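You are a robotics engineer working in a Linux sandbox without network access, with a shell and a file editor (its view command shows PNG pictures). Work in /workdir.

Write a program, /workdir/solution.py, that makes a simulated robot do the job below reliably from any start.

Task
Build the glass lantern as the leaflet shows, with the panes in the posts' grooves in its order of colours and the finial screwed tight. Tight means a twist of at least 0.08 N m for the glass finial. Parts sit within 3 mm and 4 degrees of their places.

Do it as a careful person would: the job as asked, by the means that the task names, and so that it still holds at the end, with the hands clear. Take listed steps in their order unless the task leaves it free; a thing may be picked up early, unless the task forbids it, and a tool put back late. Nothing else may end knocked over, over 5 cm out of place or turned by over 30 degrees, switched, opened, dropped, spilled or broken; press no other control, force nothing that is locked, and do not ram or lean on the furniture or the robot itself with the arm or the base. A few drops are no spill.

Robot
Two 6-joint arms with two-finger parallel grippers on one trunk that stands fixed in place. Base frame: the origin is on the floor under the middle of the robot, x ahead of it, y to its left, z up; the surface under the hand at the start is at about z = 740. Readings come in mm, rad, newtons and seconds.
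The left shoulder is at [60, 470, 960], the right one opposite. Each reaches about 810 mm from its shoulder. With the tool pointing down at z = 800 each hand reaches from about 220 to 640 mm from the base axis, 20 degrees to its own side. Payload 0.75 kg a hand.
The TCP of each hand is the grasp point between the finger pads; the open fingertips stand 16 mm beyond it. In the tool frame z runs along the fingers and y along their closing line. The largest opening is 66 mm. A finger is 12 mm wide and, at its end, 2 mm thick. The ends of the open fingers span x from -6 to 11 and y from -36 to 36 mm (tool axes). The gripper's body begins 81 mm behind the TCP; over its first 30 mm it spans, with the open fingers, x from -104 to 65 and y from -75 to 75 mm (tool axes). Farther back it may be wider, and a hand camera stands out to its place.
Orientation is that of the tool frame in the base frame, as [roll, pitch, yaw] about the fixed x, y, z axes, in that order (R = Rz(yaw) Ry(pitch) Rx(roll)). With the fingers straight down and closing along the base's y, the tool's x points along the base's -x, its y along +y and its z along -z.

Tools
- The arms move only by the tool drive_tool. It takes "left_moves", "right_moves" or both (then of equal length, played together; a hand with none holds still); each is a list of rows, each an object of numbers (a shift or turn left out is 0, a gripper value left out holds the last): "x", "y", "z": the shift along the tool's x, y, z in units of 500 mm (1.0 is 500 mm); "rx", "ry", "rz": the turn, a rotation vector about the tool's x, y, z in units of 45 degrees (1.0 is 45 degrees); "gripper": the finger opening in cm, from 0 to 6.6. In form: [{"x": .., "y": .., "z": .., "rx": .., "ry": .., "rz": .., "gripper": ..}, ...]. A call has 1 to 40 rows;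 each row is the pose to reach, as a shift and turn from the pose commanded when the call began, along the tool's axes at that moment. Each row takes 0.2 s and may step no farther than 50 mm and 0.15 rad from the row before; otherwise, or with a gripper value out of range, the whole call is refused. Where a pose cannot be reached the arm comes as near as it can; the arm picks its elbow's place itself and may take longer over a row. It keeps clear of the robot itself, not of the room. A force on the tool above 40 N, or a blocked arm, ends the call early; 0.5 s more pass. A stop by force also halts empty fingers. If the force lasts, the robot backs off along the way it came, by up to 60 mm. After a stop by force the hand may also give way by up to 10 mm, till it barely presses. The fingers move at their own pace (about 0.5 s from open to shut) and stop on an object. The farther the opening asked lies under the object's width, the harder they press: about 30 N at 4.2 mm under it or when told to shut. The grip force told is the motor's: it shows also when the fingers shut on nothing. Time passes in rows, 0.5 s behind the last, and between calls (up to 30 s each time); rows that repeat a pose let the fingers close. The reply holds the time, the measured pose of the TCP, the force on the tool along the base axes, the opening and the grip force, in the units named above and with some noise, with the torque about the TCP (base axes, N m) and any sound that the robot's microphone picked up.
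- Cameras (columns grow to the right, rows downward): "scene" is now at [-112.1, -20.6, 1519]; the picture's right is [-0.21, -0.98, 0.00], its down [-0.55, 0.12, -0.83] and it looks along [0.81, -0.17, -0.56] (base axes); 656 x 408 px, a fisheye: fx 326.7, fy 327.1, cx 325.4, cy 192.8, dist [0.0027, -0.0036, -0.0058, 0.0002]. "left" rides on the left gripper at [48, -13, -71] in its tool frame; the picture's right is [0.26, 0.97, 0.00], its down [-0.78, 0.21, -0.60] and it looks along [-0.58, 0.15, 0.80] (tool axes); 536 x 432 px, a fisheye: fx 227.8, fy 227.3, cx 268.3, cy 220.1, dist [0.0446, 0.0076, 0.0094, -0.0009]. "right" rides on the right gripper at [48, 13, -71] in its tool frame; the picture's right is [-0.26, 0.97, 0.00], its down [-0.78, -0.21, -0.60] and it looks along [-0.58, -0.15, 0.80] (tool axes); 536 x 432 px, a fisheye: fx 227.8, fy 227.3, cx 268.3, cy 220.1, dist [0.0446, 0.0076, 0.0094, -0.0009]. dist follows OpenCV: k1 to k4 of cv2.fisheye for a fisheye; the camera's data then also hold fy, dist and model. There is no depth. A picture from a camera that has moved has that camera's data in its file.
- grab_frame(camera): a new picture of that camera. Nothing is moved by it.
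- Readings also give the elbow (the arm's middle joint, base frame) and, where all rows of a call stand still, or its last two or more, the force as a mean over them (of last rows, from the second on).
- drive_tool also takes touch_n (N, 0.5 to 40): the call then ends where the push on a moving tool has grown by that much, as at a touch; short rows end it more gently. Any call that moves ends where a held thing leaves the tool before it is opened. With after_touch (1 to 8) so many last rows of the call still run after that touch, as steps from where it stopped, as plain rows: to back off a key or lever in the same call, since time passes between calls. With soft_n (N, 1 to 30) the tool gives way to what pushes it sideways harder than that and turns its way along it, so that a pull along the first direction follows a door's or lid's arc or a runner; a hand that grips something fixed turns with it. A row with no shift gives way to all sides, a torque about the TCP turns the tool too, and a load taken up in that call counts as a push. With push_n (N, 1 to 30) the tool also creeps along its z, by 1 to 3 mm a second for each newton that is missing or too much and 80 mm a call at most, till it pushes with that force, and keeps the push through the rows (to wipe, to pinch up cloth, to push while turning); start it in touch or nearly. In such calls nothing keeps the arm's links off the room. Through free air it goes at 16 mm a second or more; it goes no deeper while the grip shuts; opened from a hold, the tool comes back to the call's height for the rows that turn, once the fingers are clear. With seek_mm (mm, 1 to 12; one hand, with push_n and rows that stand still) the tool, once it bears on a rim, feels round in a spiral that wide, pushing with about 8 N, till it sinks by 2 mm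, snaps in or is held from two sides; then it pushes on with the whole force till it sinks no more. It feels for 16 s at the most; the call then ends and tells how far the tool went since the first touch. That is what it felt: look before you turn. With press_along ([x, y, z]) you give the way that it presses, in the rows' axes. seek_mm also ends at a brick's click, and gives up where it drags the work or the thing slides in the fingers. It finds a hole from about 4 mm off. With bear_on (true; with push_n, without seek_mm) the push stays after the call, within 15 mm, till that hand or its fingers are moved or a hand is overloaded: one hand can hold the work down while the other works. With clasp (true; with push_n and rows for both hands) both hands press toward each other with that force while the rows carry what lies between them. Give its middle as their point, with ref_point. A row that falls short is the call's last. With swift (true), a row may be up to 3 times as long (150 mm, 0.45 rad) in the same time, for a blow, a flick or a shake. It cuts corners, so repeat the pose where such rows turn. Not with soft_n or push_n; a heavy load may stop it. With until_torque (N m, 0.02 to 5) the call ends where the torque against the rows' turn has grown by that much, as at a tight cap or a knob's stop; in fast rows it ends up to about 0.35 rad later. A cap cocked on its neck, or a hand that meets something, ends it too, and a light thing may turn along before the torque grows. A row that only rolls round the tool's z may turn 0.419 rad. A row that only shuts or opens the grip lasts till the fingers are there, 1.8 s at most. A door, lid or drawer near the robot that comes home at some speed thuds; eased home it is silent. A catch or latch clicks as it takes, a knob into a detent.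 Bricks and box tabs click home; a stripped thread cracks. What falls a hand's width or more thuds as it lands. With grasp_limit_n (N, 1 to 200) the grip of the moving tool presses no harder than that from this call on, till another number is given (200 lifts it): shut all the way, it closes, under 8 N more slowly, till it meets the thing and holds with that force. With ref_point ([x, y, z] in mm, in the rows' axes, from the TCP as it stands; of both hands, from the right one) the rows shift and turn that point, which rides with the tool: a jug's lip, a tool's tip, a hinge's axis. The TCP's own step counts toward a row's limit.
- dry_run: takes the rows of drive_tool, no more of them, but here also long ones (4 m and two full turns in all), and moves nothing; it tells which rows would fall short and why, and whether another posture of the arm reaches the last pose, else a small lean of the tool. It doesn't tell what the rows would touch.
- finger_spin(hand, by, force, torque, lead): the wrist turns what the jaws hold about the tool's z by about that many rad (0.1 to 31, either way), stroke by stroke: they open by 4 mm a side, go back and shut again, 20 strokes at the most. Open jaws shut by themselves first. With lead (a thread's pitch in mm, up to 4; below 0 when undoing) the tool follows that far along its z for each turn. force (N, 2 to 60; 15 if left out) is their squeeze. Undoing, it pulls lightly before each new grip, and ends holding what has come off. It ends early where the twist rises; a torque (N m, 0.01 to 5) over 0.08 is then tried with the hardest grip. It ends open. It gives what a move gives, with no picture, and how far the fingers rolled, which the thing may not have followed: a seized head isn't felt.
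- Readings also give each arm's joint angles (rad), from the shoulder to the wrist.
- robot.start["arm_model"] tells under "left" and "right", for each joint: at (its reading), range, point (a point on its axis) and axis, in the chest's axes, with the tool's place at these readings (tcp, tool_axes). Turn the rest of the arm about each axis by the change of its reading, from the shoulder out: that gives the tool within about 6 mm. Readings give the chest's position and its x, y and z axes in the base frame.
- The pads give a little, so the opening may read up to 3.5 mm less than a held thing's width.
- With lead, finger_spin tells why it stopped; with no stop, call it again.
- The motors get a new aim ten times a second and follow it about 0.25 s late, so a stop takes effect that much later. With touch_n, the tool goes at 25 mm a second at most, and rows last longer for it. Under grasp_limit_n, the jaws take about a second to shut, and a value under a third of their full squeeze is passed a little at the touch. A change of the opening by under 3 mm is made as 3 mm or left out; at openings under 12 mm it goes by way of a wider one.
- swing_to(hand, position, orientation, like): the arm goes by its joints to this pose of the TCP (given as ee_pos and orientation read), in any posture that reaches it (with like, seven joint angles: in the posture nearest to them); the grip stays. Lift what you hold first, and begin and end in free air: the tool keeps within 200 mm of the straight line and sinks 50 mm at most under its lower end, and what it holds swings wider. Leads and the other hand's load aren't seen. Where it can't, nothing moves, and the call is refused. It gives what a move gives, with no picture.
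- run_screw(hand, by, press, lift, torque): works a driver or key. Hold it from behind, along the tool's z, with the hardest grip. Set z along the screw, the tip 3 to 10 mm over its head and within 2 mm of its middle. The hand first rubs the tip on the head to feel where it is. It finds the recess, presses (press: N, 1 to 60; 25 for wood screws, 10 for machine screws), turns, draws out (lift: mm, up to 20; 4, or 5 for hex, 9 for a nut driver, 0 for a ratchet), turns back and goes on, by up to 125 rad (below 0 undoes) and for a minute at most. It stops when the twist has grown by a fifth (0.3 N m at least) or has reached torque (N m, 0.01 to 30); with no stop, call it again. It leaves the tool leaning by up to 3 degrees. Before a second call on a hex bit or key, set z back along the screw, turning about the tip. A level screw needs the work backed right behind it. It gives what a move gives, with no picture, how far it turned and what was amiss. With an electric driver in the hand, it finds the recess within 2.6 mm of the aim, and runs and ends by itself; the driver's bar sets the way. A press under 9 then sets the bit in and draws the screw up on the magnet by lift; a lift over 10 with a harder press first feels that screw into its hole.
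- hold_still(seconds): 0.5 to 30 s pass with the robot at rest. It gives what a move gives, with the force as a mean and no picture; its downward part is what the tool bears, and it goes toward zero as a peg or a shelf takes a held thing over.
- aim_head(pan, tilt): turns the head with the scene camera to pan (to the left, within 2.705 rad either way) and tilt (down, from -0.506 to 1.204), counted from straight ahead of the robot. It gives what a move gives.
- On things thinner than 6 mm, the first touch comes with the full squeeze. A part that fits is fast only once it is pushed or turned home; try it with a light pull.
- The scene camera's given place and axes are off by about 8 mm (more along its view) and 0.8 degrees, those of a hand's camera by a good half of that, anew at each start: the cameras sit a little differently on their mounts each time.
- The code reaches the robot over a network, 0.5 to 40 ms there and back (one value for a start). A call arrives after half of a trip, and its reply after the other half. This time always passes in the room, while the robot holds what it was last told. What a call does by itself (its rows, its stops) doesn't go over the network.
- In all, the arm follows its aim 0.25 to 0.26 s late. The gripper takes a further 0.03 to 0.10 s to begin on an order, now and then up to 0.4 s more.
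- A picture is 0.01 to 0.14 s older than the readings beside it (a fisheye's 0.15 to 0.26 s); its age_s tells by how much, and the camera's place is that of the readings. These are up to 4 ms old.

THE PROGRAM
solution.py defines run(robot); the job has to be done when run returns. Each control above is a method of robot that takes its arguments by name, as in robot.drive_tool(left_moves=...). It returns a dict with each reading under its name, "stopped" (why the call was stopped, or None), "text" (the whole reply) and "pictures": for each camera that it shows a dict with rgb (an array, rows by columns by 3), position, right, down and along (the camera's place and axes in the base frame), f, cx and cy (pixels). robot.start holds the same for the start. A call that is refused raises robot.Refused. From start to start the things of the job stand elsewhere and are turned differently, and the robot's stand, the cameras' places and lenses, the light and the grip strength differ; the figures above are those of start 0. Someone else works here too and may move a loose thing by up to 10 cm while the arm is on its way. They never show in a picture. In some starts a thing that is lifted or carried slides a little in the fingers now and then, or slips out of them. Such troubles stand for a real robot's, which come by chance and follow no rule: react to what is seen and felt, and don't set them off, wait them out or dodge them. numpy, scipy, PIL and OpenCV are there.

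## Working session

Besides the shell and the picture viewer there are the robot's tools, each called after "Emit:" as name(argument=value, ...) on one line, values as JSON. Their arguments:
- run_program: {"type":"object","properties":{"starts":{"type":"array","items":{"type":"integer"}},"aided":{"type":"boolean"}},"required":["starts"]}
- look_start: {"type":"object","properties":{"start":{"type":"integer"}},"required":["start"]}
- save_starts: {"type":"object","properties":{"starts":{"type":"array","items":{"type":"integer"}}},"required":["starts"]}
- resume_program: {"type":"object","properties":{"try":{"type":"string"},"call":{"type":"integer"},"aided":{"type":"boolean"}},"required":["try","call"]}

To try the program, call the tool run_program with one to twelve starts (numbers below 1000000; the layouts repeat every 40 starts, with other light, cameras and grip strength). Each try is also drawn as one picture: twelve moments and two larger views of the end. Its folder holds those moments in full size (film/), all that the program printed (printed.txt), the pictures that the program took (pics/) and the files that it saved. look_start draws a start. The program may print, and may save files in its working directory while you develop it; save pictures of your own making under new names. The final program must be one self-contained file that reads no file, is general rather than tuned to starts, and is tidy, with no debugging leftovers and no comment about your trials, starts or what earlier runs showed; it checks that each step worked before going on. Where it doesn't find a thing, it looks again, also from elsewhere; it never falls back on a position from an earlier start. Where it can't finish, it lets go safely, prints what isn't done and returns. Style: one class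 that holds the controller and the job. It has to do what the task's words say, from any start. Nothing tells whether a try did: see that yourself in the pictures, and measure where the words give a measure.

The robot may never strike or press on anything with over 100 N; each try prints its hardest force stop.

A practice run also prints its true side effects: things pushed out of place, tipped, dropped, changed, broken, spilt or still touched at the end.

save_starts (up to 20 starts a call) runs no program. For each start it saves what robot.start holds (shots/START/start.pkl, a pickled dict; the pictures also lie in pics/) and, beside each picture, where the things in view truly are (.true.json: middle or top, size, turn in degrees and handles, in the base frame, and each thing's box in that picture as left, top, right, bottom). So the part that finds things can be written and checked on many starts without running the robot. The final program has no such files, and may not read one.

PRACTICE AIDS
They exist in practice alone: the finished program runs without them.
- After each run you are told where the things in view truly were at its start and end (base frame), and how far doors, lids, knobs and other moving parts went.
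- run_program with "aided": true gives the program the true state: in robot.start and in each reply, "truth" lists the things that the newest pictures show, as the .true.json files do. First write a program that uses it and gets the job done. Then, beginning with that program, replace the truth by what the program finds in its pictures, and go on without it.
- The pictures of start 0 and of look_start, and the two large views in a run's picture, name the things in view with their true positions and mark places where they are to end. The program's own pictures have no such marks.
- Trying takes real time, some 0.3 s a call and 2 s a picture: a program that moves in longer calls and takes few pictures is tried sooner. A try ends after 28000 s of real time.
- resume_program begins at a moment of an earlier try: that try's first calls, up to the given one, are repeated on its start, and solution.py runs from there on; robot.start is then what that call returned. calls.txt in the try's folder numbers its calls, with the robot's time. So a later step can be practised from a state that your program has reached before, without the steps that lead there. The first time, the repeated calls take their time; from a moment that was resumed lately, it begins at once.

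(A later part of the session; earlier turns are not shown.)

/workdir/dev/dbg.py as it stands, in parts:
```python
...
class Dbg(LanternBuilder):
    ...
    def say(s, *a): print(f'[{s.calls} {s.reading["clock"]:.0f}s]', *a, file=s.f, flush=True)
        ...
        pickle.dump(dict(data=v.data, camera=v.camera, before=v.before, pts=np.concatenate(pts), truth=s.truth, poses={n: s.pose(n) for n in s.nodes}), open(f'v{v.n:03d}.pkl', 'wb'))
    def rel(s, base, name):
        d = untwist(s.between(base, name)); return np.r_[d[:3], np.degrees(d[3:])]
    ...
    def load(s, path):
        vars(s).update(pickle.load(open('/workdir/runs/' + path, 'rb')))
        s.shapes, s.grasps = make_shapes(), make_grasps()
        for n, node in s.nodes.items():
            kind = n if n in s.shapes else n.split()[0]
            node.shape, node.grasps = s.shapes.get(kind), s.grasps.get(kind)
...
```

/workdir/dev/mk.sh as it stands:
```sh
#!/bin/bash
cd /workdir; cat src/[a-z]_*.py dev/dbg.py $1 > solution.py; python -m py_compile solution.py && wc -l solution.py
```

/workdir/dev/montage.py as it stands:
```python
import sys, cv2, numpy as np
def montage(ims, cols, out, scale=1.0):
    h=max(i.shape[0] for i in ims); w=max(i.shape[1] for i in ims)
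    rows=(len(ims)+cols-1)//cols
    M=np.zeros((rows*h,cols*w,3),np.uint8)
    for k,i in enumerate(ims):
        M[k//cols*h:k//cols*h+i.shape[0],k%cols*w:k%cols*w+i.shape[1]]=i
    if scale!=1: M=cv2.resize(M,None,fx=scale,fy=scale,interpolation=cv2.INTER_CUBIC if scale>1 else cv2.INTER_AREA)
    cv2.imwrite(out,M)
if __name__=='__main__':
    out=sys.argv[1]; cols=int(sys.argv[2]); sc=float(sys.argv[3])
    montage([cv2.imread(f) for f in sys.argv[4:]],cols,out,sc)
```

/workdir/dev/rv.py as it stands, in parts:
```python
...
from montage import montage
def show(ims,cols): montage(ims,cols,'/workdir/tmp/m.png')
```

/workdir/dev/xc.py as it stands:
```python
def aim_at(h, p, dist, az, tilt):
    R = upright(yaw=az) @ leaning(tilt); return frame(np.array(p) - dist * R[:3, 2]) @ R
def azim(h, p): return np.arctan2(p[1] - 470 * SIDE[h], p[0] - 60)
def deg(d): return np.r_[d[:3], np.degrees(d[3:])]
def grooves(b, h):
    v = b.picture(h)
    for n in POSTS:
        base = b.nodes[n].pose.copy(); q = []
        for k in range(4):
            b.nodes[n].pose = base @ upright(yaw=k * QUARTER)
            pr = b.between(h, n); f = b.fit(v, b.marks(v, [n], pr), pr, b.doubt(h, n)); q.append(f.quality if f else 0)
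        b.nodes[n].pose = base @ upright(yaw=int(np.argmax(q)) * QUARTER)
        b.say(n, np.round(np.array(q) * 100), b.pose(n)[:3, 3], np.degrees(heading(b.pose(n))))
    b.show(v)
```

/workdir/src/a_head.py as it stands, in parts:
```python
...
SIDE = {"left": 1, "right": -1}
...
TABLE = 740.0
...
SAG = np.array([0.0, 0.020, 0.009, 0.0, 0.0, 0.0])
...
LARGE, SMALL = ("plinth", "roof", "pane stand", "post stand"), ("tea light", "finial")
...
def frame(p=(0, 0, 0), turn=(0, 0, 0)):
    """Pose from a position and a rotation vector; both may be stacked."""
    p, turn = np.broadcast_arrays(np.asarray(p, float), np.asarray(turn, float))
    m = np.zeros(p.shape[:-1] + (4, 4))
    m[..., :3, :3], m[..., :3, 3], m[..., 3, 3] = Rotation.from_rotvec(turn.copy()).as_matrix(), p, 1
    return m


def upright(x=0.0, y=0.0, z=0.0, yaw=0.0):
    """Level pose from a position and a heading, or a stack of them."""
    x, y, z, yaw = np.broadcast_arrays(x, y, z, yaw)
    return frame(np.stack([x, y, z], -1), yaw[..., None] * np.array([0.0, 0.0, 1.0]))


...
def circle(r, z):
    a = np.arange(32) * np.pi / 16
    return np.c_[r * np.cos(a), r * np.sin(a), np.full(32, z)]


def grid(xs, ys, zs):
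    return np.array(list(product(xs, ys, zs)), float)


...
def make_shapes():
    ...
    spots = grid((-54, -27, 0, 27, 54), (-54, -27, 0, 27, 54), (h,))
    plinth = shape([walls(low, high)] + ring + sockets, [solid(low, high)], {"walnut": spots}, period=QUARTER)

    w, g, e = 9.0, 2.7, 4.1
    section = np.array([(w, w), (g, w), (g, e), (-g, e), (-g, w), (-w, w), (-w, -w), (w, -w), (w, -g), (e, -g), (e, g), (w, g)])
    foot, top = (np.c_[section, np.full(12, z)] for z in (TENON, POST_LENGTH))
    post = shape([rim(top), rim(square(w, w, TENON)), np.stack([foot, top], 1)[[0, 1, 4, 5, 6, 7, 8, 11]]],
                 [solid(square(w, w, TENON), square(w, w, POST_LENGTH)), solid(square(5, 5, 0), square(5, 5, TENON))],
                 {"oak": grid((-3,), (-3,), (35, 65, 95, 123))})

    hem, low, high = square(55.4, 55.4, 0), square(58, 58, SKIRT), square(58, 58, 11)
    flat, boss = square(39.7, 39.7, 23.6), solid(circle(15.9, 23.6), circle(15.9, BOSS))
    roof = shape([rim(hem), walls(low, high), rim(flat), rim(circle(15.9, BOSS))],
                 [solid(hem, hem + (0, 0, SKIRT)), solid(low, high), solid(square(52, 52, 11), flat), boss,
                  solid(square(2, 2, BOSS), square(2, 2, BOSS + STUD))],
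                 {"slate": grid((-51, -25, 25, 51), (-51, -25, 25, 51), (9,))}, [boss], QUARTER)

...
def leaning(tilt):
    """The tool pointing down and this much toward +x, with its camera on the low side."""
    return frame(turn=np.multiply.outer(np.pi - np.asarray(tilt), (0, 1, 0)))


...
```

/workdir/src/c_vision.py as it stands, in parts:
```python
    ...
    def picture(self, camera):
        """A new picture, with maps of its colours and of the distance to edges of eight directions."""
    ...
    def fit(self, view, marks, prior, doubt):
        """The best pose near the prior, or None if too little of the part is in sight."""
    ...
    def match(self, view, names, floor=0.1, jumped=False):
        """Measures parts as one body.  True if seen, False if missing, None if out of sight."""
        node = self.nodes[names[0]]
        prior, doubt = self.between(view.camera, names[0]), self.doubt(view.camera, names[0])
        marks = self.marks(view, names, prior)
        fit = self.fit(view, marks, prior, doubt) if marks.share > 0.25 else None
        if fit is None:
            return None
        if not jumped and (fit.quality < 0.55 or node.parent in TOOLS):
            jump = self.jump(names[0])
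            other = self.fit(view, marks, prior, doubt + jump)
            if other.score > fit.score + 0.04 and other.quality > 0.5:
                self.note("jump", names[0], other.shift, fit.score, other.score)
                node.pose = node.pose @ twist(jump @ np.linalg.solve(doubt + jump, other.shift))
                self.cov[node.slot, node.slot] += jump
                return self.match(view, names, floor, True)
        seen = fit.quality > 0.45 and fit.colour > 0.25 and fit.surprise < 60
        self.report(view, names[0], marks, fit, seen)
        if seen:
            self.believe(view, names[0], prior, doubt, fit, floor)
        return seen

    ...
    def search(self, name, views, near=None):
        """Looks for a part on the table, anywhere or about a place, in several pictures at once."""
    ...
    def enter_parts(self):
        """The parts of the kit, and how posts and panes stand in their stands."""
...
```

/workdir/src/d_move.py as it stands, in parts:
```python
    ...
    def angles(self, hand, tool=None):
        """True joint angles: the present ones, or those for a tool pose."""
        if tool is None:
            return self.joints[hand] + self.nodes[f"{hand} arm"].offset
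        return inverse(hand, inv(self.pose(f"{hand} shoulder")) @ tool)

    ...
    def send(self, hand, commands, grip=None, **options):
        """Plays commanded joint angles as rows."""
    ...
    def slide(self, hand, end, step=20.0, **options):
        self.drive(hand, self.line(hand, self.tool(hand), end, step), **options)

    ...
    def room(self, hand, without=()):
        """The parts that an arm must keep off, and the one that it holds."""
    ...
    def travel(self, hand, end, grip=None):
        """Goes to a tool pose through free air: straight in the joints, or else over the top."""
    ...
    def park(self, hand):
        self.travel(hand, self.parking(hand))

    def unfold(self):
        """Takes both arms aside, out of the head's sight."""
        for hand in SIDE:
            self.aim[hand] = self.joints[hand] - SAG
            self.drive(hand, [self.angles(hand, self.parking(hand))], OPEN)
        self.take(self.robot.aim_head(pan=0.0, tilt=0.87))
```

Emit:
run_program(starts=[45,47,53,61], aided=true)

```text
start 45: the program ran to its end; ended at 202 s after 127 calls; force stops 0; side effects: none; picture: runs/016_start45/film.png
truly, at the start (base frame, mm): lantern plinth middle [487.0, 67.0, 755.0], turned -172.0 degrees; grooved corner post middle [589.0, 358.0, 812.0], turned -104.0 degrees; grooved corner post middle [576.0, 304.0, 812.0], turned -104.0 degrees; grooved corner post middle [562.0, 251.0, 812.0], turned -14.0 degrees; grooved corner post middle [549.0, 198.0, 812.0], turned 166.0 degrees; teal lantern pane middle [543.0, -88.0, 802.0], turned -97.0 degrees; yellow lantern pane middle [464.0, -79.0, 802.0], turned -97.0 degrees; red lantern pane middle [527.0, -199.0, 802.0], turned -97.0 degrees;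 blue lantern pane middle [451.0, -190.0, 802.0], turned -97.0 degrees; battery tea light middle [331.0, -280.0, 759.0], turned -107.0 degrees; lantern roof middle [311.0, 189.0, 765.0], turned 49.0 degrees; pane stand middle [495.0, -139.0, 753.0], turned -97.0 degrees; post stand middle [569.0, 278.0, 751.0], turned -104.0 degrees; lantern leaflet middle [752.0, 150.0, 873.0], turned -87.0 degrees
truly, at the end (base frame, mm): lantern plinth middle [307.0, -21.0, 755.0], turned 179.0 degrees; grooved corner post middle [588.0, 358.0, 812.0], turned -104.0 degrees; grooved corner post middle [575.0, 304.0, 812.0], turned -104.0 degrees; grooved corner post middle [264.0, -64.0, 814.0], turned 0.0 degrees; grooved corner post middle [548.0, 198.0, 812.0], turned 166.0 degrees; teal lantern pane middle [543.0, -88.0, 802.0], turned -97.0 degrees; yellow lantern pane middle [464.0, -79.0, 802.0], turned -97.0 degrees; red lantern pane middle [527.0, -199.0, 802.0], turned -97.0 degrees; blue lantern pane middle [451.0, -190.0, 802.0], turned -97.0 degrees; battery tea light middle [308.0, -20.0, 783.0], turned -105.0 degrees; lantern roof middle [311.0, 189.0, 765.0], turned 49.0 degrees; glass finial middle [620.0, -100.0, 754.0], turned -41.0 degrees
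ion.py", line 1296, in run
    try: job(b)
         ~~~^^^
  File "solution.py", line 1317, in job
    for i in range(4): b.attempt(b.fit_post); b.dump()
                       ~~~~~~~~~^^^^^^^^^^^^
  File "solution.py", line 1243, in attempt
    raise Setback("gave up")
<run_path>.Setback: gave up

start 47: the program ran to its end; ended at 160 s after 106 calls; force stops 0; side effects: none; picture: runs/016_start47/film.png
truly, at the start (base frame, mm): lantern plinth middle [363.0, 52.0, 755.0], turned 82.0 degrees; grooved corner post middle [555.0, 251.0, 812.0], turned -85.0 degrees; grooved corner post middle [560.0, 197.0, 812.0], turned -85.0 degrees; grooved corner post middle [564.0, 142.0, 812.0], turned 5.0 degrees; grooved corner post middle [569.0, 87.0, 812.0], turned -175.0 degrees; teal lantern pane middle [530.0, -135.0, 802.0], turned -93.0 degrees; yellow lantern pane middle [450.0, -130.0, 802.0], turned -93.0 degrees; red lantern pane middle [520.0, -246.0, 802.0], turned -93.0 degrees; blue lantern pane middle [443.0, -242.0, 802.0], turned -93.0 degrees; battery tea light middle [478.0, 3.0, 759.0], turned -165.0 degrees; lantern roof middle [329.0, 233.0, 765.0], turned -129.0 degrees; glass finial middle [286.0, -197.0, 754.0], turned 38.0 degrees; post stand middle [562.0, 169.0, 751.0], turned -85.0 degrees; pane stand middle [485.0, -188.0, 753.0], turned -93.0 degrees
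truly, at the end (base frame, mm): lantern plinth middle [309.0, -47.0, 755.0], turned 80.0 degrees; grooved corner post middle [555.0, 251.0, 812.0], turned -85.0 degrees; grooved corner post middle [560.0, 197.0, 812.0], turned -85.0 degrees; grooved corner post middle [564.0, 142.0, 812.0], turned 5.0 degrees; grooved corner post middle [569.0, 87.0, 812.0], turned -175.0 degrees; teal lantern pane middle [530.0, -135.0, 802.0], turned -93.0 degrees; yellow lantern pane middle [450.0, -130.0, 802.0], turned -93.0 degrees; red lantern pane middle [520.0, -246.0, 802.0], turned -93.0 degrees; blue lantern pane middle [443.0, -242.0, 802.0], turned -93.0 degrees; battery tea light middle [308.0, -47.0, 783.0], turned -164.0 degrees; lantern roof middle [329.0, 233.0, 765.0], turned -129.0 degrees; glass finial middle [286.0, -197.0, 754.0], turned 38.0 degrees
ion.py", line 1296, in run
    try: job(b)
         ~~~^^^
  File "solution.py", line 1317, in job
    for i in range(4): b.attempt(b.fit_post); b.dump()
                       ~~~~~~~~~^^^^^^^^^^^^
  File "solution.py", line 1243, in attempt
    raise Setback("gave up")
<run_path>.Setback: gave up

start 53: the program ran to its end; ended at 275 s after 173 calls; force stops 0; side effects: none; picture: runs/016_start53/film.png
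truly, at the start (base frame, mm): lantern plinth middle [372.0, 15.0, 755.0], turned 58.0 degrees; grooved corner post middle [526.0, 270.0, 812.0], turned -70.0 degrees; grooved corner post middle [545.0, 218.0, 812.0], turned -70.0 degrees; grooved corner post middle [565.0, 167.0, 812.0], turned 20.0 degrees; grooved corner post middle [584.0, 115.0, 812.0], turned -160.0 degrees; teal lantern pane middle [582.0, -164.0, 802.0], turned -95.0 degrees; yellow lantern pane middle [503.0, -157.0, 802.0], turned -95.0 degrees; red lantern pane middle [569.0, -275.0, 802.0], turned -95.0 degrees; blue lantern pane middle [493.0, -268.0, 802.0], turned -95.0 degrees; battery tea light middle [401.0, -248.0, 759.0], turned -136.0 degrees; lantern roof middle [379.0, 294.0, 765.0], turned 44.0 degrees; glass finial middle [326.0, -267.0, 754.0], turned 73.0 degrees; pane stand middle [536.0, -216.0, 753.0], turned -95.0 degrees; lantern leaflet middle [776.0, -110.0, 873.0], turned -99.0 degrees; post stand middle [555.0, 192.0, 751.0], turned -70.0 degrees
truly, at the end (base frame, mm): lantern plinth middle [315.0, -12.0, 755.0], turned 100.0 degrees; grooved corner post middle [526.0, 270.0, 812.0], turned -70.0 degrees; grooved corner post middle [545.0, 218.0, 812.0], turned -70.0 degrees; grooved corner post middle [565.0, 167.0, 812.0], turned 20.0 degrees; grooved corner post middle [265.0, 23.0, 814.0], turned -80.0 degrees; teal lantern pane middle [582.0, -164.0, 802.0], turned -95.0 degrees; yellow lantern pane middle [503.0, -157.0, 802.0], turned -95.0 degrees; red lantern pane middle [569.0, -275.0, 802.0], turned -95.0 degrees; blue lantern pane middle [493.0, -268.0, 802.0], turned -95.0 degrees; battery tea light middle [315.0, -11.0, 783.0], turned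 -147.0 degrees; lantern roof middle [379.0, 294.0, 765.0], turned 44.0 degrees; glass finial middle [326.0, -267.0, 754.0], turned 73.0 degrees
ion.py", line 1296, in run
    try: job(b)
         ~~~^^^
  File "solution.py", line 1317, in job
    for i in range(4): b.attempt(b.fit_post); b.dump()
                       ~~~~~~~~~^^^^^^^^^^^^
  File "solution.py", line 1243, in attempt
    raise Setback("gave up")
<run_path>.Setback: gave up

start 61: the program ran to its end; ended at 236 s after 169 calls; force stops 0; side effects: none; picture: runs/016_start61/film.png
truly, at the start (base frame, mm): lantern plinth middle [464.0, 67.0, 755.0], turned -3.0 degrees; grooved corner post middle [589.0, 344.0, 812.0], turned -91.0 degrees; grooved corner post middle [588.0, 289.0, 812.0], turned -91.0 degrees; grooved corner post middle [588.0, 234.0, 812.0], turned -1.0 degrees; grooved corner post middle [587.0, 179.0, 812.0], turned 179.0 degrees; teal lantern pane middle [594.0, -146.0, 802.0], turned -106.0 degrees; yellow lantern pane middle [517.0, -124.0, 802.0], turned -106.0 degrees; red lantern pane middle [559.0, -253.0, 802.0], turned -106.0 degrees; blue lantern pane middle [486.0, -231.0, 802.0], turned -106.0 degrees; battery tea light middle [285.0, -48.0, 759.0], turned 108.0 degrees; lantern roof middle [395.0, 286.0, 765.0], turned -1.0 degrees; glass finial middle [367.0, -202.0, 754.0], turned -168.0 degrees; pane stand middle [538.0, -188.0, 753.0], turned -106.0 degrees; post stand middle [588.0, 261.0, 751.0], turned -91.0 degrees
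truly, at the end (base frame, mm): lantern plinth middle [296.0, -12.0, 755.0], turned 0.0 degrees; grooved corner post middle [589.0, 344.0, 812.0], turned -91.0 degrees; grooved corner post middle [588.0, 289.0, 812.0], turned -91.0 degrees; grooved corner post middle [253.0, -55.0, 814.0], turned -3.0 degrees; grooved corner post middle [587.0, 179.0, 812.0], turned 179.0 degrees; teal lantern pane middle [594.0, -146.0, 802.0], turned -106.0 degrees; yellow lantern pane middle [517.0, -124.0, 802.0], turned -106.0 degrees; red lantern pane middle [559.0, -253.0, 802.0], turned -106.0 degrees; blue lantern pane middle [486.0, -231.0, 802.0], turned -106.0 degrees; battery tea light middle [296.0, -13.0, 783.0], turned 107.0 degrees; lantern roof middle [395.0, 286.0, 765.0], turned -1.0 degrees; glass finial middle [367.0, -202.0, 754.0], turned -168.0 degrees
ion.py", line 1296, in run
    try: job(b)
         ~~~^^^
  File "solution.py", line 1317, in job
    for i in range(4): b.attempt(b.fit_post); b.dump()
                       ~~~~~~~~~^^^^^^^^^^^^
  File "solution.py", line 1243, in attempt
    raise Setback("gave up")
<run_path>.Setback: gave up
```

```bash
cd /workdir; for s in 45 47 53 61; do echo == $s; grep -E "NOTE|REPLY|front|DUMP" runs/016_start$s/dbg.txt | grep -v -E "NOTE (width|grooves post . .* 0 F)" | cut -c1-170 | head -48 | tail -44; done
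```

```text
== 45
[13 28s] NOTE grooves post 2 [ 8.  15.  23.1  4.1] 1 F [-1.1  0.9 -0.4]
[13 28s] NOTE grooves post 3 [13.2  5.4  5.8 12.4] 3 F [-1.1  0.9 -0.4]
[13 28s] front (np.float64(-0.015), np.float64(242.2)) [('post 0', -103), ('post 1', -103), ('post 2', -13), ('post 3', 167)] ['yellow', 'blue', 'red', 'teal'] [166.0, -1
[13 28s] DUMP 13
[19 38s] NOTE pick plinth [-1.5 -0.7 -0.2  0.1  0.1  0.1] F [-0.3 -0.9  1.7]
[24 46s] NOTE jump plinth [-0.3  0.1 -3.3  0.2  0.3  0. ] 0.99 1.07 F [-0.7 -0.7 -1.2]
[29 53s] DUMP 29
[34 65s] NOTE SETBACK the tea light is not seen where it should be F [0.  0.2 1.2]
[46 81s] NOTE pick tea light [ 0.3 -0.2  1.1  0.1  0.  -0.2] F [1.1 0.4 0.7]
[51 88s] NOTE corner 0.79 2.36 [55. 55. 55. 55.] F [-1.5 -2.1  0.1]
[55 90s] NOTE dock tea light [ 0.1  0.3 -0.5 -0.2  0.4 -0.5] F [-0.7  0.   0.3]
[56 94s] NOTE swept [ 1.1  2.2  3.  -4.8  4.9  0.3] F [-0.8 -2.2 10.7]
[57 94s] NOTE seen [ 0.1  0.6  2.7 -4.7  5.2  0.3] F [-0.8 -2.2 10.7]
[58 96s] NOTE home [ 0.8  1.3  0.9  0.1  0.2 -0.1] F [-0.9 -2.3  8.5]
[61 99s] NOTE seated tea light [ 0.3  1.2  0.4  0.4  0.2 -0.1] F [ 0.1 -0.1 -1.2]
[61 99s] DUMP 61
[72 115s] NOTE pick post 2 [-0.3 -0.9  0.3  0.3 -0.1 -0.2] F [-1.   0.5  1.4]
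[77 124s] NOTE jump post 2 [-0.7  0.8  0.6 -0.4  0.  -2.8] 0.91 0.96 F [ 1.7 -4.1 -0.2]
[77 124s] NOTE corner 0.79 -1.57 [55.  55.  51.1 18.1] F [ 1.7 -4.1 -0.2]
[81 128s] NOTE dock post 2 [-0.6 -1.1  1.2 -0.2 -0.2 -0.5] F [-2.2  2.8  0.6]
[82 131s] NOTE swept [-0.1  0.4 10.6 -8.5  8.1 -0.4] F [1.  0.3 1.2]
[83 131s] NOTE seen [-0.6 -1.1 10.  -9.   7.9 -0.5] F [1.  0.3 1.2]
[84 137s] NOTE home [-0.2  0.6 -0.2 -0.   0.1  0.1] F [-0.7  2.5  3. ]
[87 140s] NOTE seated post 2 [ 0.1 -0.6 -1.1 -0.1 -0.1  0.3] F [ 0.1 -0.2 -1.7]
[87 140s] DUMP 87
[91 146s] NOTE SETBACK the post 3 is not seen where it should be F [-2.2  0.7  0.6]
[101 162s] NOTE SETBACK the post 3 is not seen where it should be F [ 0.1 -0.4  0.9]
[111 178s] NOTE SETBACK the post 3 is not seen where it should be F [-1.4  1.4  0. ]
[121 194s] NOTE SETBACK the post 3 is not seen where it should be F [-2.7  0.8  0.8]
== 47
[13 28s] NOTE grooves post 2 [ 7.  16.4 22.8  4.8] 1 F [-2.   2.9  0. ]
[13 28s] NOTE grooves post 3 [10.6  5.   3.5 12.1] 3 F [-2.   2.9  0. ]
[13 28s] front (np.float64(0.005), np.float64(225.8)) [('post 0', -85), ('post 1', -85), ('post 2', 5), ('post 3', -175)] ['red', 'teal', 'yellow', 'blue'] [-175.0, 5.0, 
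[13 28s] DUMP 13
[21 40s] NOTE pick plinth [-1.2  0.6  0.2  0.1 -0.3  0.1] F [ 1.6 -2.6 -0.9]
[31 53s] DUMP 31
[42 62s] NOTE pick tea light [ 1.   0.6  1.6  0.1  0.  -0.1] F [ 2.3 -3.3 -1.1]
[47 69s] NOTE corner 5.5 -0.52 [53.  37.4 55.  55. ] F [ 0.3 -1.1  0.5]
[51 72s] NOTE dock tea light [ 2.1  0.4  0.3  0.1 -0.3  0.1] F [-0.1  0.   0. ]
[52 75s] NOTE swept [ 1.7 -2.1  4.2  4.7  4.6 -0. ] F [-2.7  1.9  6.3]
[53 75s] NOTE seen [ 0.4 -0.5  3.7  4.7  4.3  0.1] F [-2.7  1.9  6.3]
[54 78s] NOTE home [ 1.3 -1.9  2.6 -0.3 -0.4 -0.2] F [-1.8  4.   9.6]
[56 79s] NOTE corner 3.93 -0.52 [53.  37.4 55.  55. ] F [-0.3 -1.2 -1.7]
[60 82s] NOTE dock tea light [ 0.   0.7  0.2  0.  -0.2  0.1] F [-1.5  3.   0.6]
[61 85s] NOTE swept [ 3.3  0.2  6.9  4.8 -5.4  0.4] F [-3.5  6.8  9.9]
[62 85s] NOTE seen [ 2.5  1.1  7.1  4.8 -5.5  0.6] F [-3.5  6.8  9.9]
[64 87s] NOTE corner 5.5 -0.52 [53.  37.4 55.  55. ] F [-0.1  0.7 -0.5]
[68 90s] NOTE dock tea light [ 1.  -0.4  0.4 -0.2 -0.2  0.2] F [-0.2  0.2  0.7]
[69 93s] NOTE swept [ 1.2 -2.5  3.9  4.7  4.7  0.1] F [-2.1  1.5  5.3]
[70 93s] NOTE seen [ 0.2 -0.6  3.6  4.7  4.3  0.2] F [-2.1  1.5  5.3]
[71 95s] NOTE home [ 1.  -1.6  2.2 -0.3 -0.1  0.4] F [-0.9  3.6  8.8]
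[74 100s] NOTE jump plinth [4.3 7.  0.2 0.  0.  0.6] 0.46 1.14 F [-0.3 -0.1 -1. ]
[74 100s] NOTE seated tea light [-0.6 -0.8  1.4 -0.  -0.2  0.7] F [-0.3 -0.1 -1. ]
[74 100s] DUMP 74
[76 103s] NOTE SETBACK the post 3 is not seen where it should be F [-0.2  0.  -0.7]
[84 118s] NOTE SETBACK the post 3 is not seen where it should be F [-2.1  2.3  0. ]
[92 134s] NOTE SETBACK the post 3 is not seen where it should be F [-2.3  2.4 -0.3]
[100 150s] NOTE SETBACK the post 3 is not seen where it should be F [-2.4  3.   0.9]
== 53
[19 39s] NOTE pick plinth [-0.7 -0.2 -0.1 -0.1  0.   0. ] F [-0.3 -0.7  1.5]
[29 52s] DUMP 29
[38 68s] NOTE pick tea light [-0.   0.7  1.1 -0.3  0.3  0. ] F [ 0.7  0.3 -1.6]
[43 74s] NOTE corner 0.79 1.57 [55. 55. 55. 55.] F [-0.7 -3.   0.9]
[47 77s] NOTE dock tea light [ 0.6  1.8  1.   0.3  0.1 -0. ] F [0.6 1.1 1.5]
[48 81s] NOTE swept [-0.2  2.3  2.6 -5.1  4.7  0.2] F [-1.5 -1.1  4.9]
[49 81s] NOTE seen [-0.4  0.9  2.8 -4.9  4.7 -0. ] F [-1.5 -1.1  4.9]
[50 83s] NOTE home [-0.1  1.7  0.8 -0.  -0.1  0. ] F [-1.1 -2.3  9.3]
[53 86s] NOTE seated tea light [-0.1  1.5  0.2  0.5 -0.3 -0.2] F [ 0.4 -0.2 -1.2]
[53 86s] DUMP 53
[60 103s] NOTE SETBACK the post 0 is not seen where it should be F [0.2 0.  0.7]
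[72 123s] NOTE jump post stand [-0.6 -2.6 -0.3 -0.1  0.  -0.8] 0.66 0.74 F [2.4 0.1 0.1]
[74 125s] NOTE SETBACK the post 0 is not seen where it should be F [ 4.2 -2.3 -0.6]
[86 144s] NOTE pick post 3 [-1.4  0.9  0.5 -0.3 -0.1 -0.2] F [-0.6  0.5  0.9]
[91 152s] NOTE corner 0.79 1.57 [55. 55. 55. 55.] F [ 0.2 -0.5  0.5]
[93 154s] NOTE jump post 3 [-0.6 -0.1 -0.2 -0.2  0.3 -0.2] 0.94 1.0 F [-0.4  2.9 -0.2]
[95 155s] NOTE dock post 3 [ 1.9 -0.2  0.5  0.1 -0.  -0.4] F [ 0.6 -0.7  1.1]
[96 159s] NOTE swept [ 2.9  5.1 12.1 -7.4  8.   0.1] F [ 1.  -0.2  6. ]
[97 159s] NOTE jump post 3 [-3.3 -7.8 -0.1 -4.9  1.7 -0.7] 0.84 1.04 F [ 1.  -0.2  6. ]
[97 159s] NOTE seen [ -0.3  -2.6  13.4 -12.1   9.7  -0.7] F [ 1.  -0.2  6. ]
[99 161s] NOTE corner 2.36 1.57 [55. 55. 55. 55.] F [-0.4  0.2 -0.8]
[103 164s] NOTE dock post 3 [-0.6 -0.2 -0.3  0.  -0.1 -0.1] F [-0.2  0.1  0.4]
[104 168s] NOTE swept [ 0.7  2.9 12.3 -7.6 -8.8  0.1] F [-0.1  0.8  7.3]
[105 168s] NOTE jump post 3 [ 2.1 -5.7  1.1 -2.3 -1.   0.3] 0.89 1.06 F [-0.1  0.8  7.3]
[105 168s] NOTE seen [  2.5  -2.7  14.2 -10.1  -9.8   0.4] F [-0.1  0.8  7.3]
[107 170s] NOTE corner 0.79 1.57 [55. 55. 55. 55.] F [ 0.   0.3 -1.4]
[111 174s] NOTE dock post 3 [ 2.1 -0.3  2.   0.  -0.2 -0.3] F [ 1.  -0.9  0. ]
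[112 178s] NOTE swept [ 1.4  5.3 11.  -7.6  8.1  0. ] F [1.2 0.2 2.7]
[113 178s] NOTE jump post 3 [-1.8 -6.6  0.2 -4.4  0.8 -0.1] 0.89 1.05 F [1.2 0.2 2.7]
[113 178s] NOTE seen [ -0.2  -1.1  12.4 -11.8   8.8   0.2] F [1.2 0.2 2.7]
[115 180s] NOTE jump post 3 [ 1.4  2.2  0.2  1.3 -0.8  0.3] 0.94 1.0 F [-0.6  0.1 -1.1]
[115 180s] NOTE corner 2.36 1.57 [55. 55. 55. 55.] F [-0.6  0.1 -1.1]
[119 183s] NOTE dock post 3 [ 0.9  1.  -0.8  0.4 -0.3 -0.3] F [ 0.9 -0.6  0.9]
[120 187s] NOTE swept [ 1.8  1.7 13.1 -7.8 -8.7 -0.4] F [-0.4  3.2  6. ]
[121 187s] NOTE jump post 3 [ 0.8 -4.6  0.2 -2.  -0.3  0.3] 0.99 1.04 F [-0.4  3.2  6. ]
[121 187s] NOTE seen [ 2.3 -1.2 13.9 -9.  -8.9 -0.3] F [-0.4  3.2  6. ]
[123 189s] NOTE corner 0.79 1.57 [55. 55. 55. 55.] F [ 0.4 -0.5 -1.5]
[127 192s] NOTE dock post 3 [ 1.3 -0.7  1.1 -0.  -0.2 -0.2] F [ 0.3 -1.   1.4]
[128 196s] NOTE swept [ 0.3  1.   9.7 -8.1  8.3 -0. ] F [1.2 0.3 1.8]
[129 196s] NOTE seen [-0.8 -0.1  9.7 -9.   8.8  0.3] F [1.2 0.3 1.8]
[130 202s] NOTE home [ 0.4  0.6  0.4  0.1 -0.3  0.2] F [ 0.6 -1.2  0.2]
[133 205s] NOTE seated post 3 [ 0.   0.  -0.7  0.5 -0.1 -1. ] F [ 0.2  0.  -1.7]
[133 205s] DUMP 133
[139 213s] NOTE SETBACK the post 0 is not seen where it should be F [ 0.2 -0.7  0.9]
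== 61
[13 28s] DUMP 13
[19 40s] NOTE pick tea light [-0.8 -0.8 -0.4 -0.4 -0.2  0. ] F [0.9 0.4 0.7]
[40 65s] NOTE pick plinth [-1.1 -0.5 -0.1  0.1 -0.2 -0. ] F [ 2.5 -3.8  0.5]
[50 78s] DUMP 50
[56 85s] NOTE pick tea light [-1.5 -1.3 -0.7  0.2 -0.2 -0.4] F [ 0.3  0.9 -0.1]
[61 91s] NOTE corner 0.79 0.0 [55.  55.  55.  51.3] F [-0.8  1.5  0.1]
[65 94s] NOTE dock tea light [-0.8  0.9  0.4 -0.1  0.1 -0.2] F [ 1.2 -0.9  0.6]
[66 97s] NOTE swept [-1.  -1.3  5.3 -5.5  4.8 -0. ] F [-1.4  4.3  3.8]
[67 97s] NOTE seen [-1.4 -1.5  5.  -5.6  4.6 -0.2] F [-1.4  4.3  3.8]
[69 99s] NOTE corner 2.36 0.0 [55.  55.  55.  51.3] F [-0.2 -0.1 -1.1]
[73 102s] NOTE dock tea light [-1.5 -0.   1.6  0.1  0.1 -0.1] F [-0.4  1.4  0.4]
[74 105s] NOTE swept [ 0.3  0.   3.5 -5.3 -5.1 -0.2] F [-0.7  3.7  3. ]
[75 105s] NOTE seen [ 0.7  0.2  3.2 -5.4 -5.4 -0.2] F [-0.7  3.7  3. ]
[76 108s] NOTE home [ 0.4 -0.7  1.1 -0.5 -0.3 -0.5] F [-2.5  3.4  1.9]
[79 111s] NOTE seated tea light [ 0.5 -0.8  0.8 -0.  -0.4 -0.5] F [-0.2 -0.5 -1. ]
[79 111s] DUMP 79
[90 122s] NOTE pick post 2 [ 1.1  1.5  1.9 -0.3 -0.  -0.1] F [ 2.8 -0.6 -1.3]
[95 131s] NOTE corner 0.79 0.0 [55.  55.  29.2 -3.2] F [ 0.8 -4.4 -1.6]
[97 133s] NOTE jump post 2 [-2.7 -0.1 -0.  -0.1  1.4  0.4] 0.94 0.99 F [-0.1 -4.  -1.4]
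[99 134s] NOTE dock post 2 [-1.7 -2.3  2.2 -0.3  0.1  0.1] F [ 1.5 -0.2  0.3]
[100 138s] NOTE swept [ 1.  -2.1 12.6 -8.8  7.7 -0.6] F [ 0.6 -0.4  4.2]
[101 138s] NOTE seen [-0.5 -0.7 12.4 -8.1  8.7 -1.1] F [ 0.6 -0.4  4.2]
[103 140s] NOTE corner 2.36 0.0 [55.  55.  29.2 -3.2] F [ 0.2 -0.5 -1.4]
[107 143s] NOTE dock post 2 [ 0.1 -1.5  0.  -0.2 -0.   0. ] F [ 0.3 -0.1  0.4]
[108 147s] NOTE swept [ 1.6 -1.  15.4 -8.8 -8.6 -0. ] F [-0.4  2.8  3.6]
[109 147s] NOTE seen [ 2.  -1.2 15.3 -8.8 -8.5  0.1] F [-0.4  2.8  3.6]
[111 148s] NOTE jump post 2 [ 3.6  1.9 -0.9  0.6 -0.5  0.5] 0.86 0.94 F [-0.5 -0.1 -1.4]
[111 148s] NOTE corner 0.79 0.0 [55.  55.  29.2 -3.2] F [-0.5 -0.1 -1.4]
[115 152s] NOTE dock post 2 [-1.5 -0.1  0.1 -0.1  0.2  0.1] F [-0.2  0.3  0.4]
[116 155s] NOTE swept [ 3.  -1.2 12.7 -8.5  7.5 -0.4] F [ 0.9 -0.7  7.3]
[117 155s] NOTE jump post 2 [-7.8 -2.   1.  -0.7  2.9 -0.5] 0.93 1.01 F [ 0.9 -0.7  7.3]
[117 155s] NOTE seen [-5.  -3.1 14.6 -9.3 10.5 -1.2] F [ 0.9 -0.7  7.3]
[119 157s] NOTE corner 2.36 0.0 [55.  55.  29.2 -3.2] F [ 0.5 -0.5 -1.1]
[123 160s] NOTE dock post 2 [-0.2 -0.4  0.9 -0.1 -0.2  0.2] F [-0.4 -0.2  0.8]
[124 164s] NOTE swept [ 0.2 -1.7 11.  -9.  -8.4  0.2] F [-1.2  2.1  3. ]
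[125 164s] NOTE jump post 2 [ 3.9  2.3 -0.9  0.7 -0.2  0.6] 0.88 0.93 F [-1.2  2.1  3. ]
[125 164s] NOTE seen [ 1.2  0.   9.  -8.5 -6.1  0.9] F [-1.2  2.1  3. ]
[126 170s] NOTE home [ 1.5  1.1 -1.3 -0.  -0.   0.1] F [-1.8  3.5  5. ]
[129 173s] NOTE seated post 2 [ 2.   1.5 -0.2  0.7 -1.2 -0.3] F [ 0.4 -0.5 -0.7]
[129 173s] DUMP 129
[133 178s] NOTE SETBACK the post 3 is not seen where it should be F [-2.5  2.4  1. ]
[143 194s] NOTE SETBACK the post 3 is not seen where it should be F [-2.9  1.9  0.5]
[153 211s] NOTE SETBACK the post 3 is not seen where it should be F [-3.2  1.9 -0.4]
[163 227s] NOTE SETBACK the post 3 is not seen where it should be F [-3.1  1.3 -0.5]
```

```bash
cd /workdir; for s in 45 47 53 61; do grep -B1 "SETBACK the post" runs/016_start$s/dbg.txt | head -1 | cut -c1-250; done; cd dev; cat > shm.py <<'E'
# shm.py cols scale run:id ... overlays from several runs
import sys,pickle,cv2,numpy as np
from montage import montage
cols,sc=int(sys.argv[1]),float(sys.argv[2]); ims=[]; crop=None; raw=False
for a in sys.argv[3:]:
    if a=='raw': raw=not raw; continue
    if ',' in a: crop=[int(x) for x in a.split(',')]; continue
    run,i=a.split(':')
    d=pickle.load(open(f'/workdir/runs/{run}/v{int(i):03d}.pkl','rb'))
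    im=cv2.resize((255*(d['data']['rgb'][:,:,::-1]/255.)**.7).astype(np.uint8),None,fx=sc,fy=sc,interpolation=cv2.INTER_CUBIC)
    if not raw:
        for u in (d['pts']+.5)*sc-.5: cv2.circle(im,(int(u[0]*16),int(u[1]*16)),10,(255,0,255),-1,cv2.LINE_AA,4)
    if crop: im=np.ascontiguousarray(im[int(crop[1]*sc):int(crop[3]*sc),int(crop[0]*sc):int(crop[2]*sc)])
    cv2.putText(im,a,(4,16),0,.6,(0,255,255),2); ims.append(im)
montage(ims,cols,'/workdir/tmp/m.png')
E
ids=""; for s in 45 47 53 61; do i=$(grep -B1 "SETBACK the post" ../runs/016_start$s/dbg.txt | head -1 | awk '{print $4}'); ids="$ids 016_start$s:$i"; done; python shm.py 2 1.3 $ids
```

```text
[91 146s] look 39 left post stand 422 q0.84 c0.73 s6, post 3 343 q0.80 c0.11 s2 NO
[76 103s] look 33 left post stand 368 q0.82 c0.75 s6, post 3 304 q0.81 c0.10 s3 NO
[60 103s] look 25 left roof 233 q0.73 c0.90 s1, post stand 126 q0.57 c0.53 s2, post 0 365 q0.76 c0.11 s5 NO
[133 178s] look 58 left post stand 420 q0.83 c0.70 s2, post 3 348 q0.76 c0.16 s1 NO
```

View /workdir/tmp/m.png

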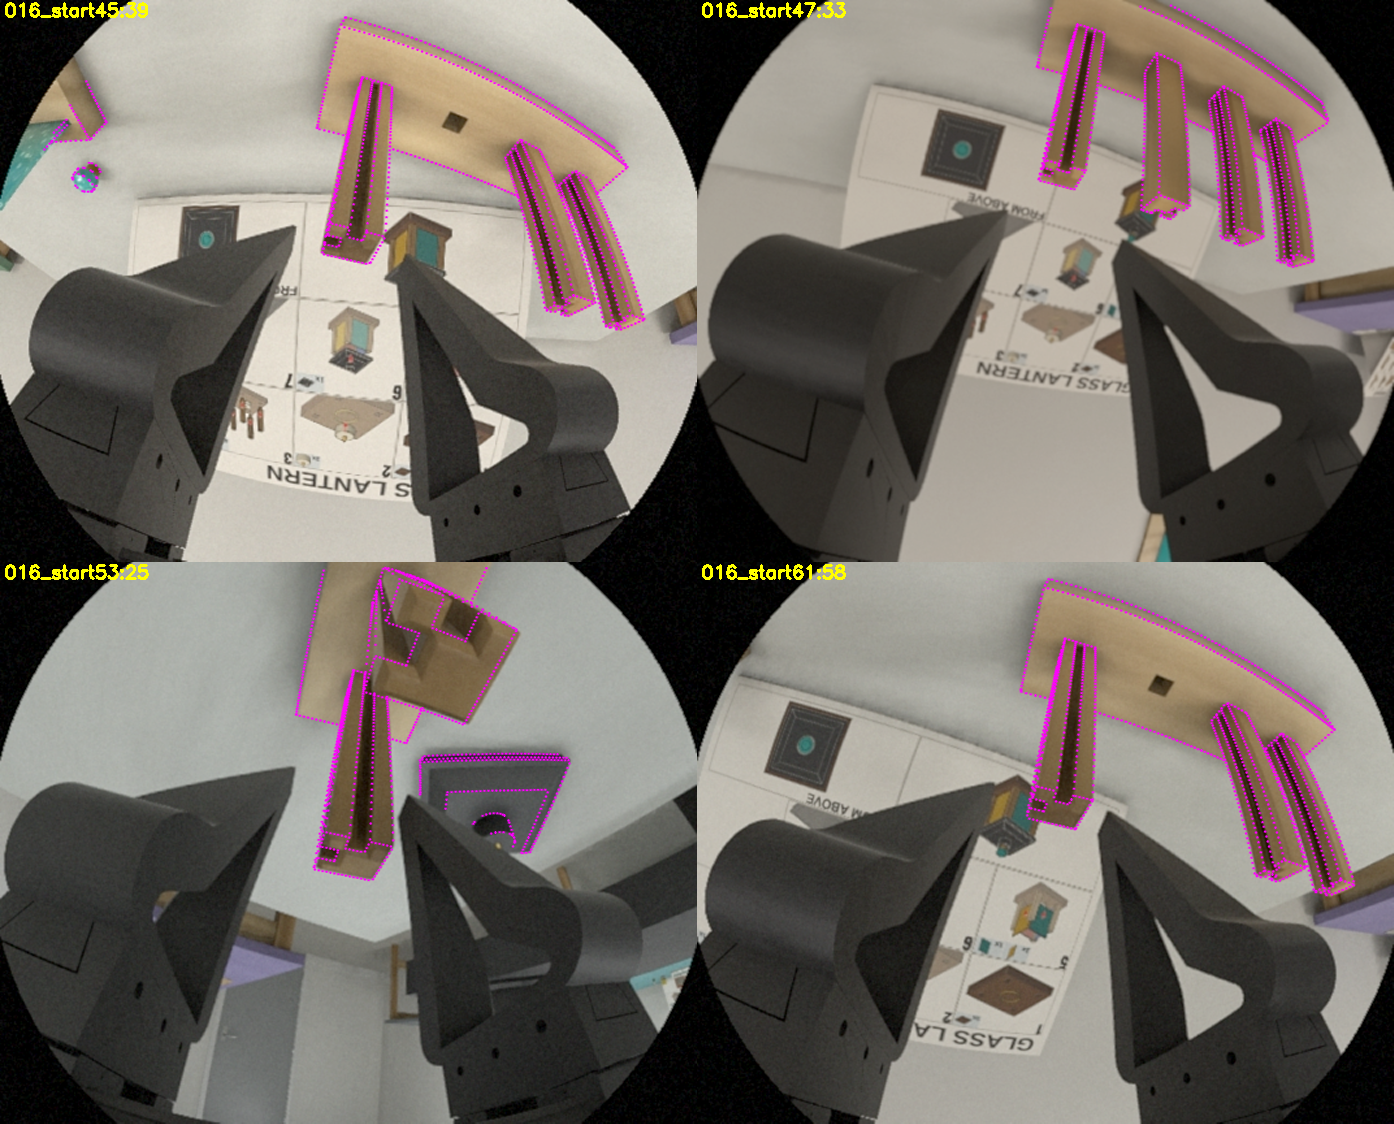

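```bash
cd /workdir; python - <<'E'
p='src/a_head.py'; s=open(p).read()
s=s.replace('{"oak": grid((-3,), (-3,), (35, 65, 95, 123))}','{"oak": grid((-7, 7), (-7, 7), (50, 90, 127))}')
open(p,'w').write(s)
p='src/c_vision.py'; s=open(p).read()
s=s.replace('seen = fit.quality > 0.45 and fit.colour > 0.25 and fit.surprise < 60','seen = fit.quality > 0.45 and fit.quality + fit.colour > 0.8 and fit.surprise < 60')
open(p,'w').write(s)
p='dev/dbg.py'; s=open(p).read()
s=s.replace("    def rel(s, base","""    def send(s, hand, commands, *a, **k):
        try: super().send(hand, commands, *a, **k)
        finally: s.log.append((s.calls, hand, commands[-1], s.joints[hand], s.reading[hand + '_ft_force'], s.reading[hand + '_wrist_torque'], s.opening[hand]))
    def rel(s, base""")
open(p,'w').write(s)
E
cat > dev/x7.py <<'E'
def job(b):
    b.unfold(); b.enter_parts(); v=[b.picture('scene')]
    for n in LARGE: b.search(n, v)
    for n in SMALL: b.search(n, v)
    rng=np.random.default_rng(1)
    for h in SIDE:
        pts=grid(np.arange(290,450,20),SIDE[h]*np.arange(60,460,20),(0,)); cloud=b.room(h).cloud
        gap=np.array([np.linalg.norm(cloud[:,:2]-p[:2],axis=1).min() for p in pts]); p=pts[gap.argmax()]; b.say(p,gap.max())
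        for tilt,da in ((0.1,0),(0.5,0.6)):
            T=upright(p[0],p[1],TABLE+17,azim(h,p)+da)@leaning(tilt)
            b.travel(h,upright(z=60)@T,0); b.slide(h,upright(z=10)@T)
            for i in range(14):
                d=np.r_[rng.normal(size=2)*7,-rng.uniform(5,22)]
                q=b.angles(h,frame(d)@T@frame(turn=rng.normal(size=3)*.02))-b.nodes[h+' arm'].offset-SAG
                try: b.send(h,[b.aim[h]+(q-b.aim[h])*t for t in (.33,.66,1,1,1,1,1)])
                except Setback as e: b.say(e)
            b.slide(h,upright(z=80)@T)
        b.park(h)
E
dev/mk.sh "dev/xc.py dev/x7.py"
```

```text
1333 solution.py
```

Emit:
run_program(starts=[45,53])

```text
start 45: the program ran to its end; ended at 134 s after 74 calls; force stops 28, the hardest at 59 N; side effects: none; picture: runs/017_start45/film.png
truly, at the start (base frame, mm): lantern plinth middle [487.0, 67.0, 755.0], turned -172.0 degrees; grooved corner post middle [589.0, 358.0, 812.0], turned -104.0 degrees; grooved corner post middle [576.0, 304.0, 812.0], turned -104.0 degrees; grooved corner post middle [562.0, 251.0, 812.0], turned -14.0 degrees; grooved corner post middle [549.0, 198.0, 812.0], turned 166.0 degrees; teal lantern pane middle [543.0, -88.0, 802.0], turned -97.0 degrees; yellow lantern pane middle [464.0, -79.0, 802.0], turned -97.0 degrees; red lantern pane middle [527.0, -199.0, 802.0], turned -97.0 degrees; blue lantern pane middle [451.0, -190.0, 802.0], turned -97.0 degrees; battery tea light middle [331.0, -280.0, 759.0], turned -107.0 degrees; lantern roof middle [311.0, 189.0, 765.0], turned 49.0 degrees; pane stand middle [495.0, -139.0, 753.0], turned -97.0 degrees; post stand middle [569.0, 278.0, 751.0], turned -104.0 degrees; lantern leaflet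 middle [752.0, 150.0, 873.0], turned -87.0 degrees
truly, at the end (base frame, mm): lantern plinth middle [487.0, 67.0, 755.0], turned -172.0 degrees; grooved corner post middle [589.0, 358.0, 812.0], turned -104.0 degrees; grooved corner post middle [576.0, 304.0, 812.0], turned -104.0 degrees; grooved corner post middle [562.0, 251.0, 812.0], turned -14.0 degrees; grooved corner post middle [549.0, 198.0, 812.0], turned 166.0 degrees; teal lantern pane middle [543.0, -88.0, 802.0], turned -97.0 degrees; yellow lantern pane middle [464.0, -79.0, 802.0], turned -97.0 degrees; red lantern pane middle [527.0, -199.0, 802.0], turned -97.0 degrees; blue lantern pane middle [451.0, -190.0, 802.0], turned -97.0 degrees; battery tea light middle [331.0, -280.0, 759.0], turned -107.0 degrees; lantern roof middle [311.0, 189.0, 765.0], turned 49.0 degrees

start 53: the program ran to its end; ended at 44 s after 26 calls; force stops 13, the hardest at 70 N; side effects: none; picture: runs/017_start53/film.png
truly, at the start (base frame, mm): lantern plinth middle [372.0, 15.0, 755.0], turned 58.0 degrees; grooved corner post middle [526.0, 270.0, 812.0], turned -70.0 degrees; grooved corner post middle [545.0, 218.0, 812.0], turned -70.0 degrees; grooved corner post middle [565.0, 167.0, 812.0], turned 20.0 degrees; grooved corner post middle [584.0, 115.0, 812.0], turned -160.0 degrees; teal lantern pane middle [582.0, -164.0, 802.0], turned -95.0 degrees; yellow lantern pane middle [503.0, -157.0, 802.0], turned -95.0 degrees; red lantern pane middle [569.0, -275.0, 802.0], turned -95.0 degrees; blue lantern pane middle [493.0, -268.0, 802.0], turned -95.0 degrees; battery tea light middle [401.0, -248.0, 759.0], turned -136.0 degrees; lantern roof middle [379.0, 294.0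, 765.0], turned 44.0 degrees; glass finial middle [326.0, -267.0, 754.0], turned 73.0 degrees; pane stand middle [536.0, -216.0, 753.0], turned -95.0 degrees; lantern leaflet middle [776.0, -110.0, 873.0], turned -99.0 degrees; post stand middle [555.0, 192.0, 751.0], turned -70.0 degrees
truly, at the end (base frame, mm): lantern plinth middle [372.0, 15.0, 755.0], turned 58.0 degrees; grooved corner post middle [526.0, 270.0, 812.0], turned -70.0 degrees; grooved corner post middle [545.0, 218.0, 812.0], turned -70.0 degrees; grooved corner post middle [565.0, 167.0, 812.0], turned 20.0 degrees; grooved corner post middle [584.0, 115.0, 812.0], turned -160.0 degrees; teal lantern pane middle [582.0, -164.0, 802.0], turned -95.0 degrees; yellow lantern pane middle [503.0, -157.0, 802.0], turned -95.0 degrees; red lantern pane middle [569.0, -275.0, 802.0], turned -95.0 degrees; blue lantern pane middle [493.0, -268.0, 802.0], turned -95.0 degrees; battery tea light middle [401.0, -248.0, 759.0], turned -136.0 degrees; lantern roof middle [379.0, 294.0, 765.0], turned 44.0 degrees; glass finial middle [326.0, -267.0, 754.0], turned 73.0 degrees; post stand middle [555.0, 192.0, 751.0], turned -70.0 degrees
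 getattr(s._r, n)(**kw); b = s._b; b.calls += 1
           ~~~~~~~~~~~~^^
Refused: row 1 steps farther than a row can; nothing moved
```

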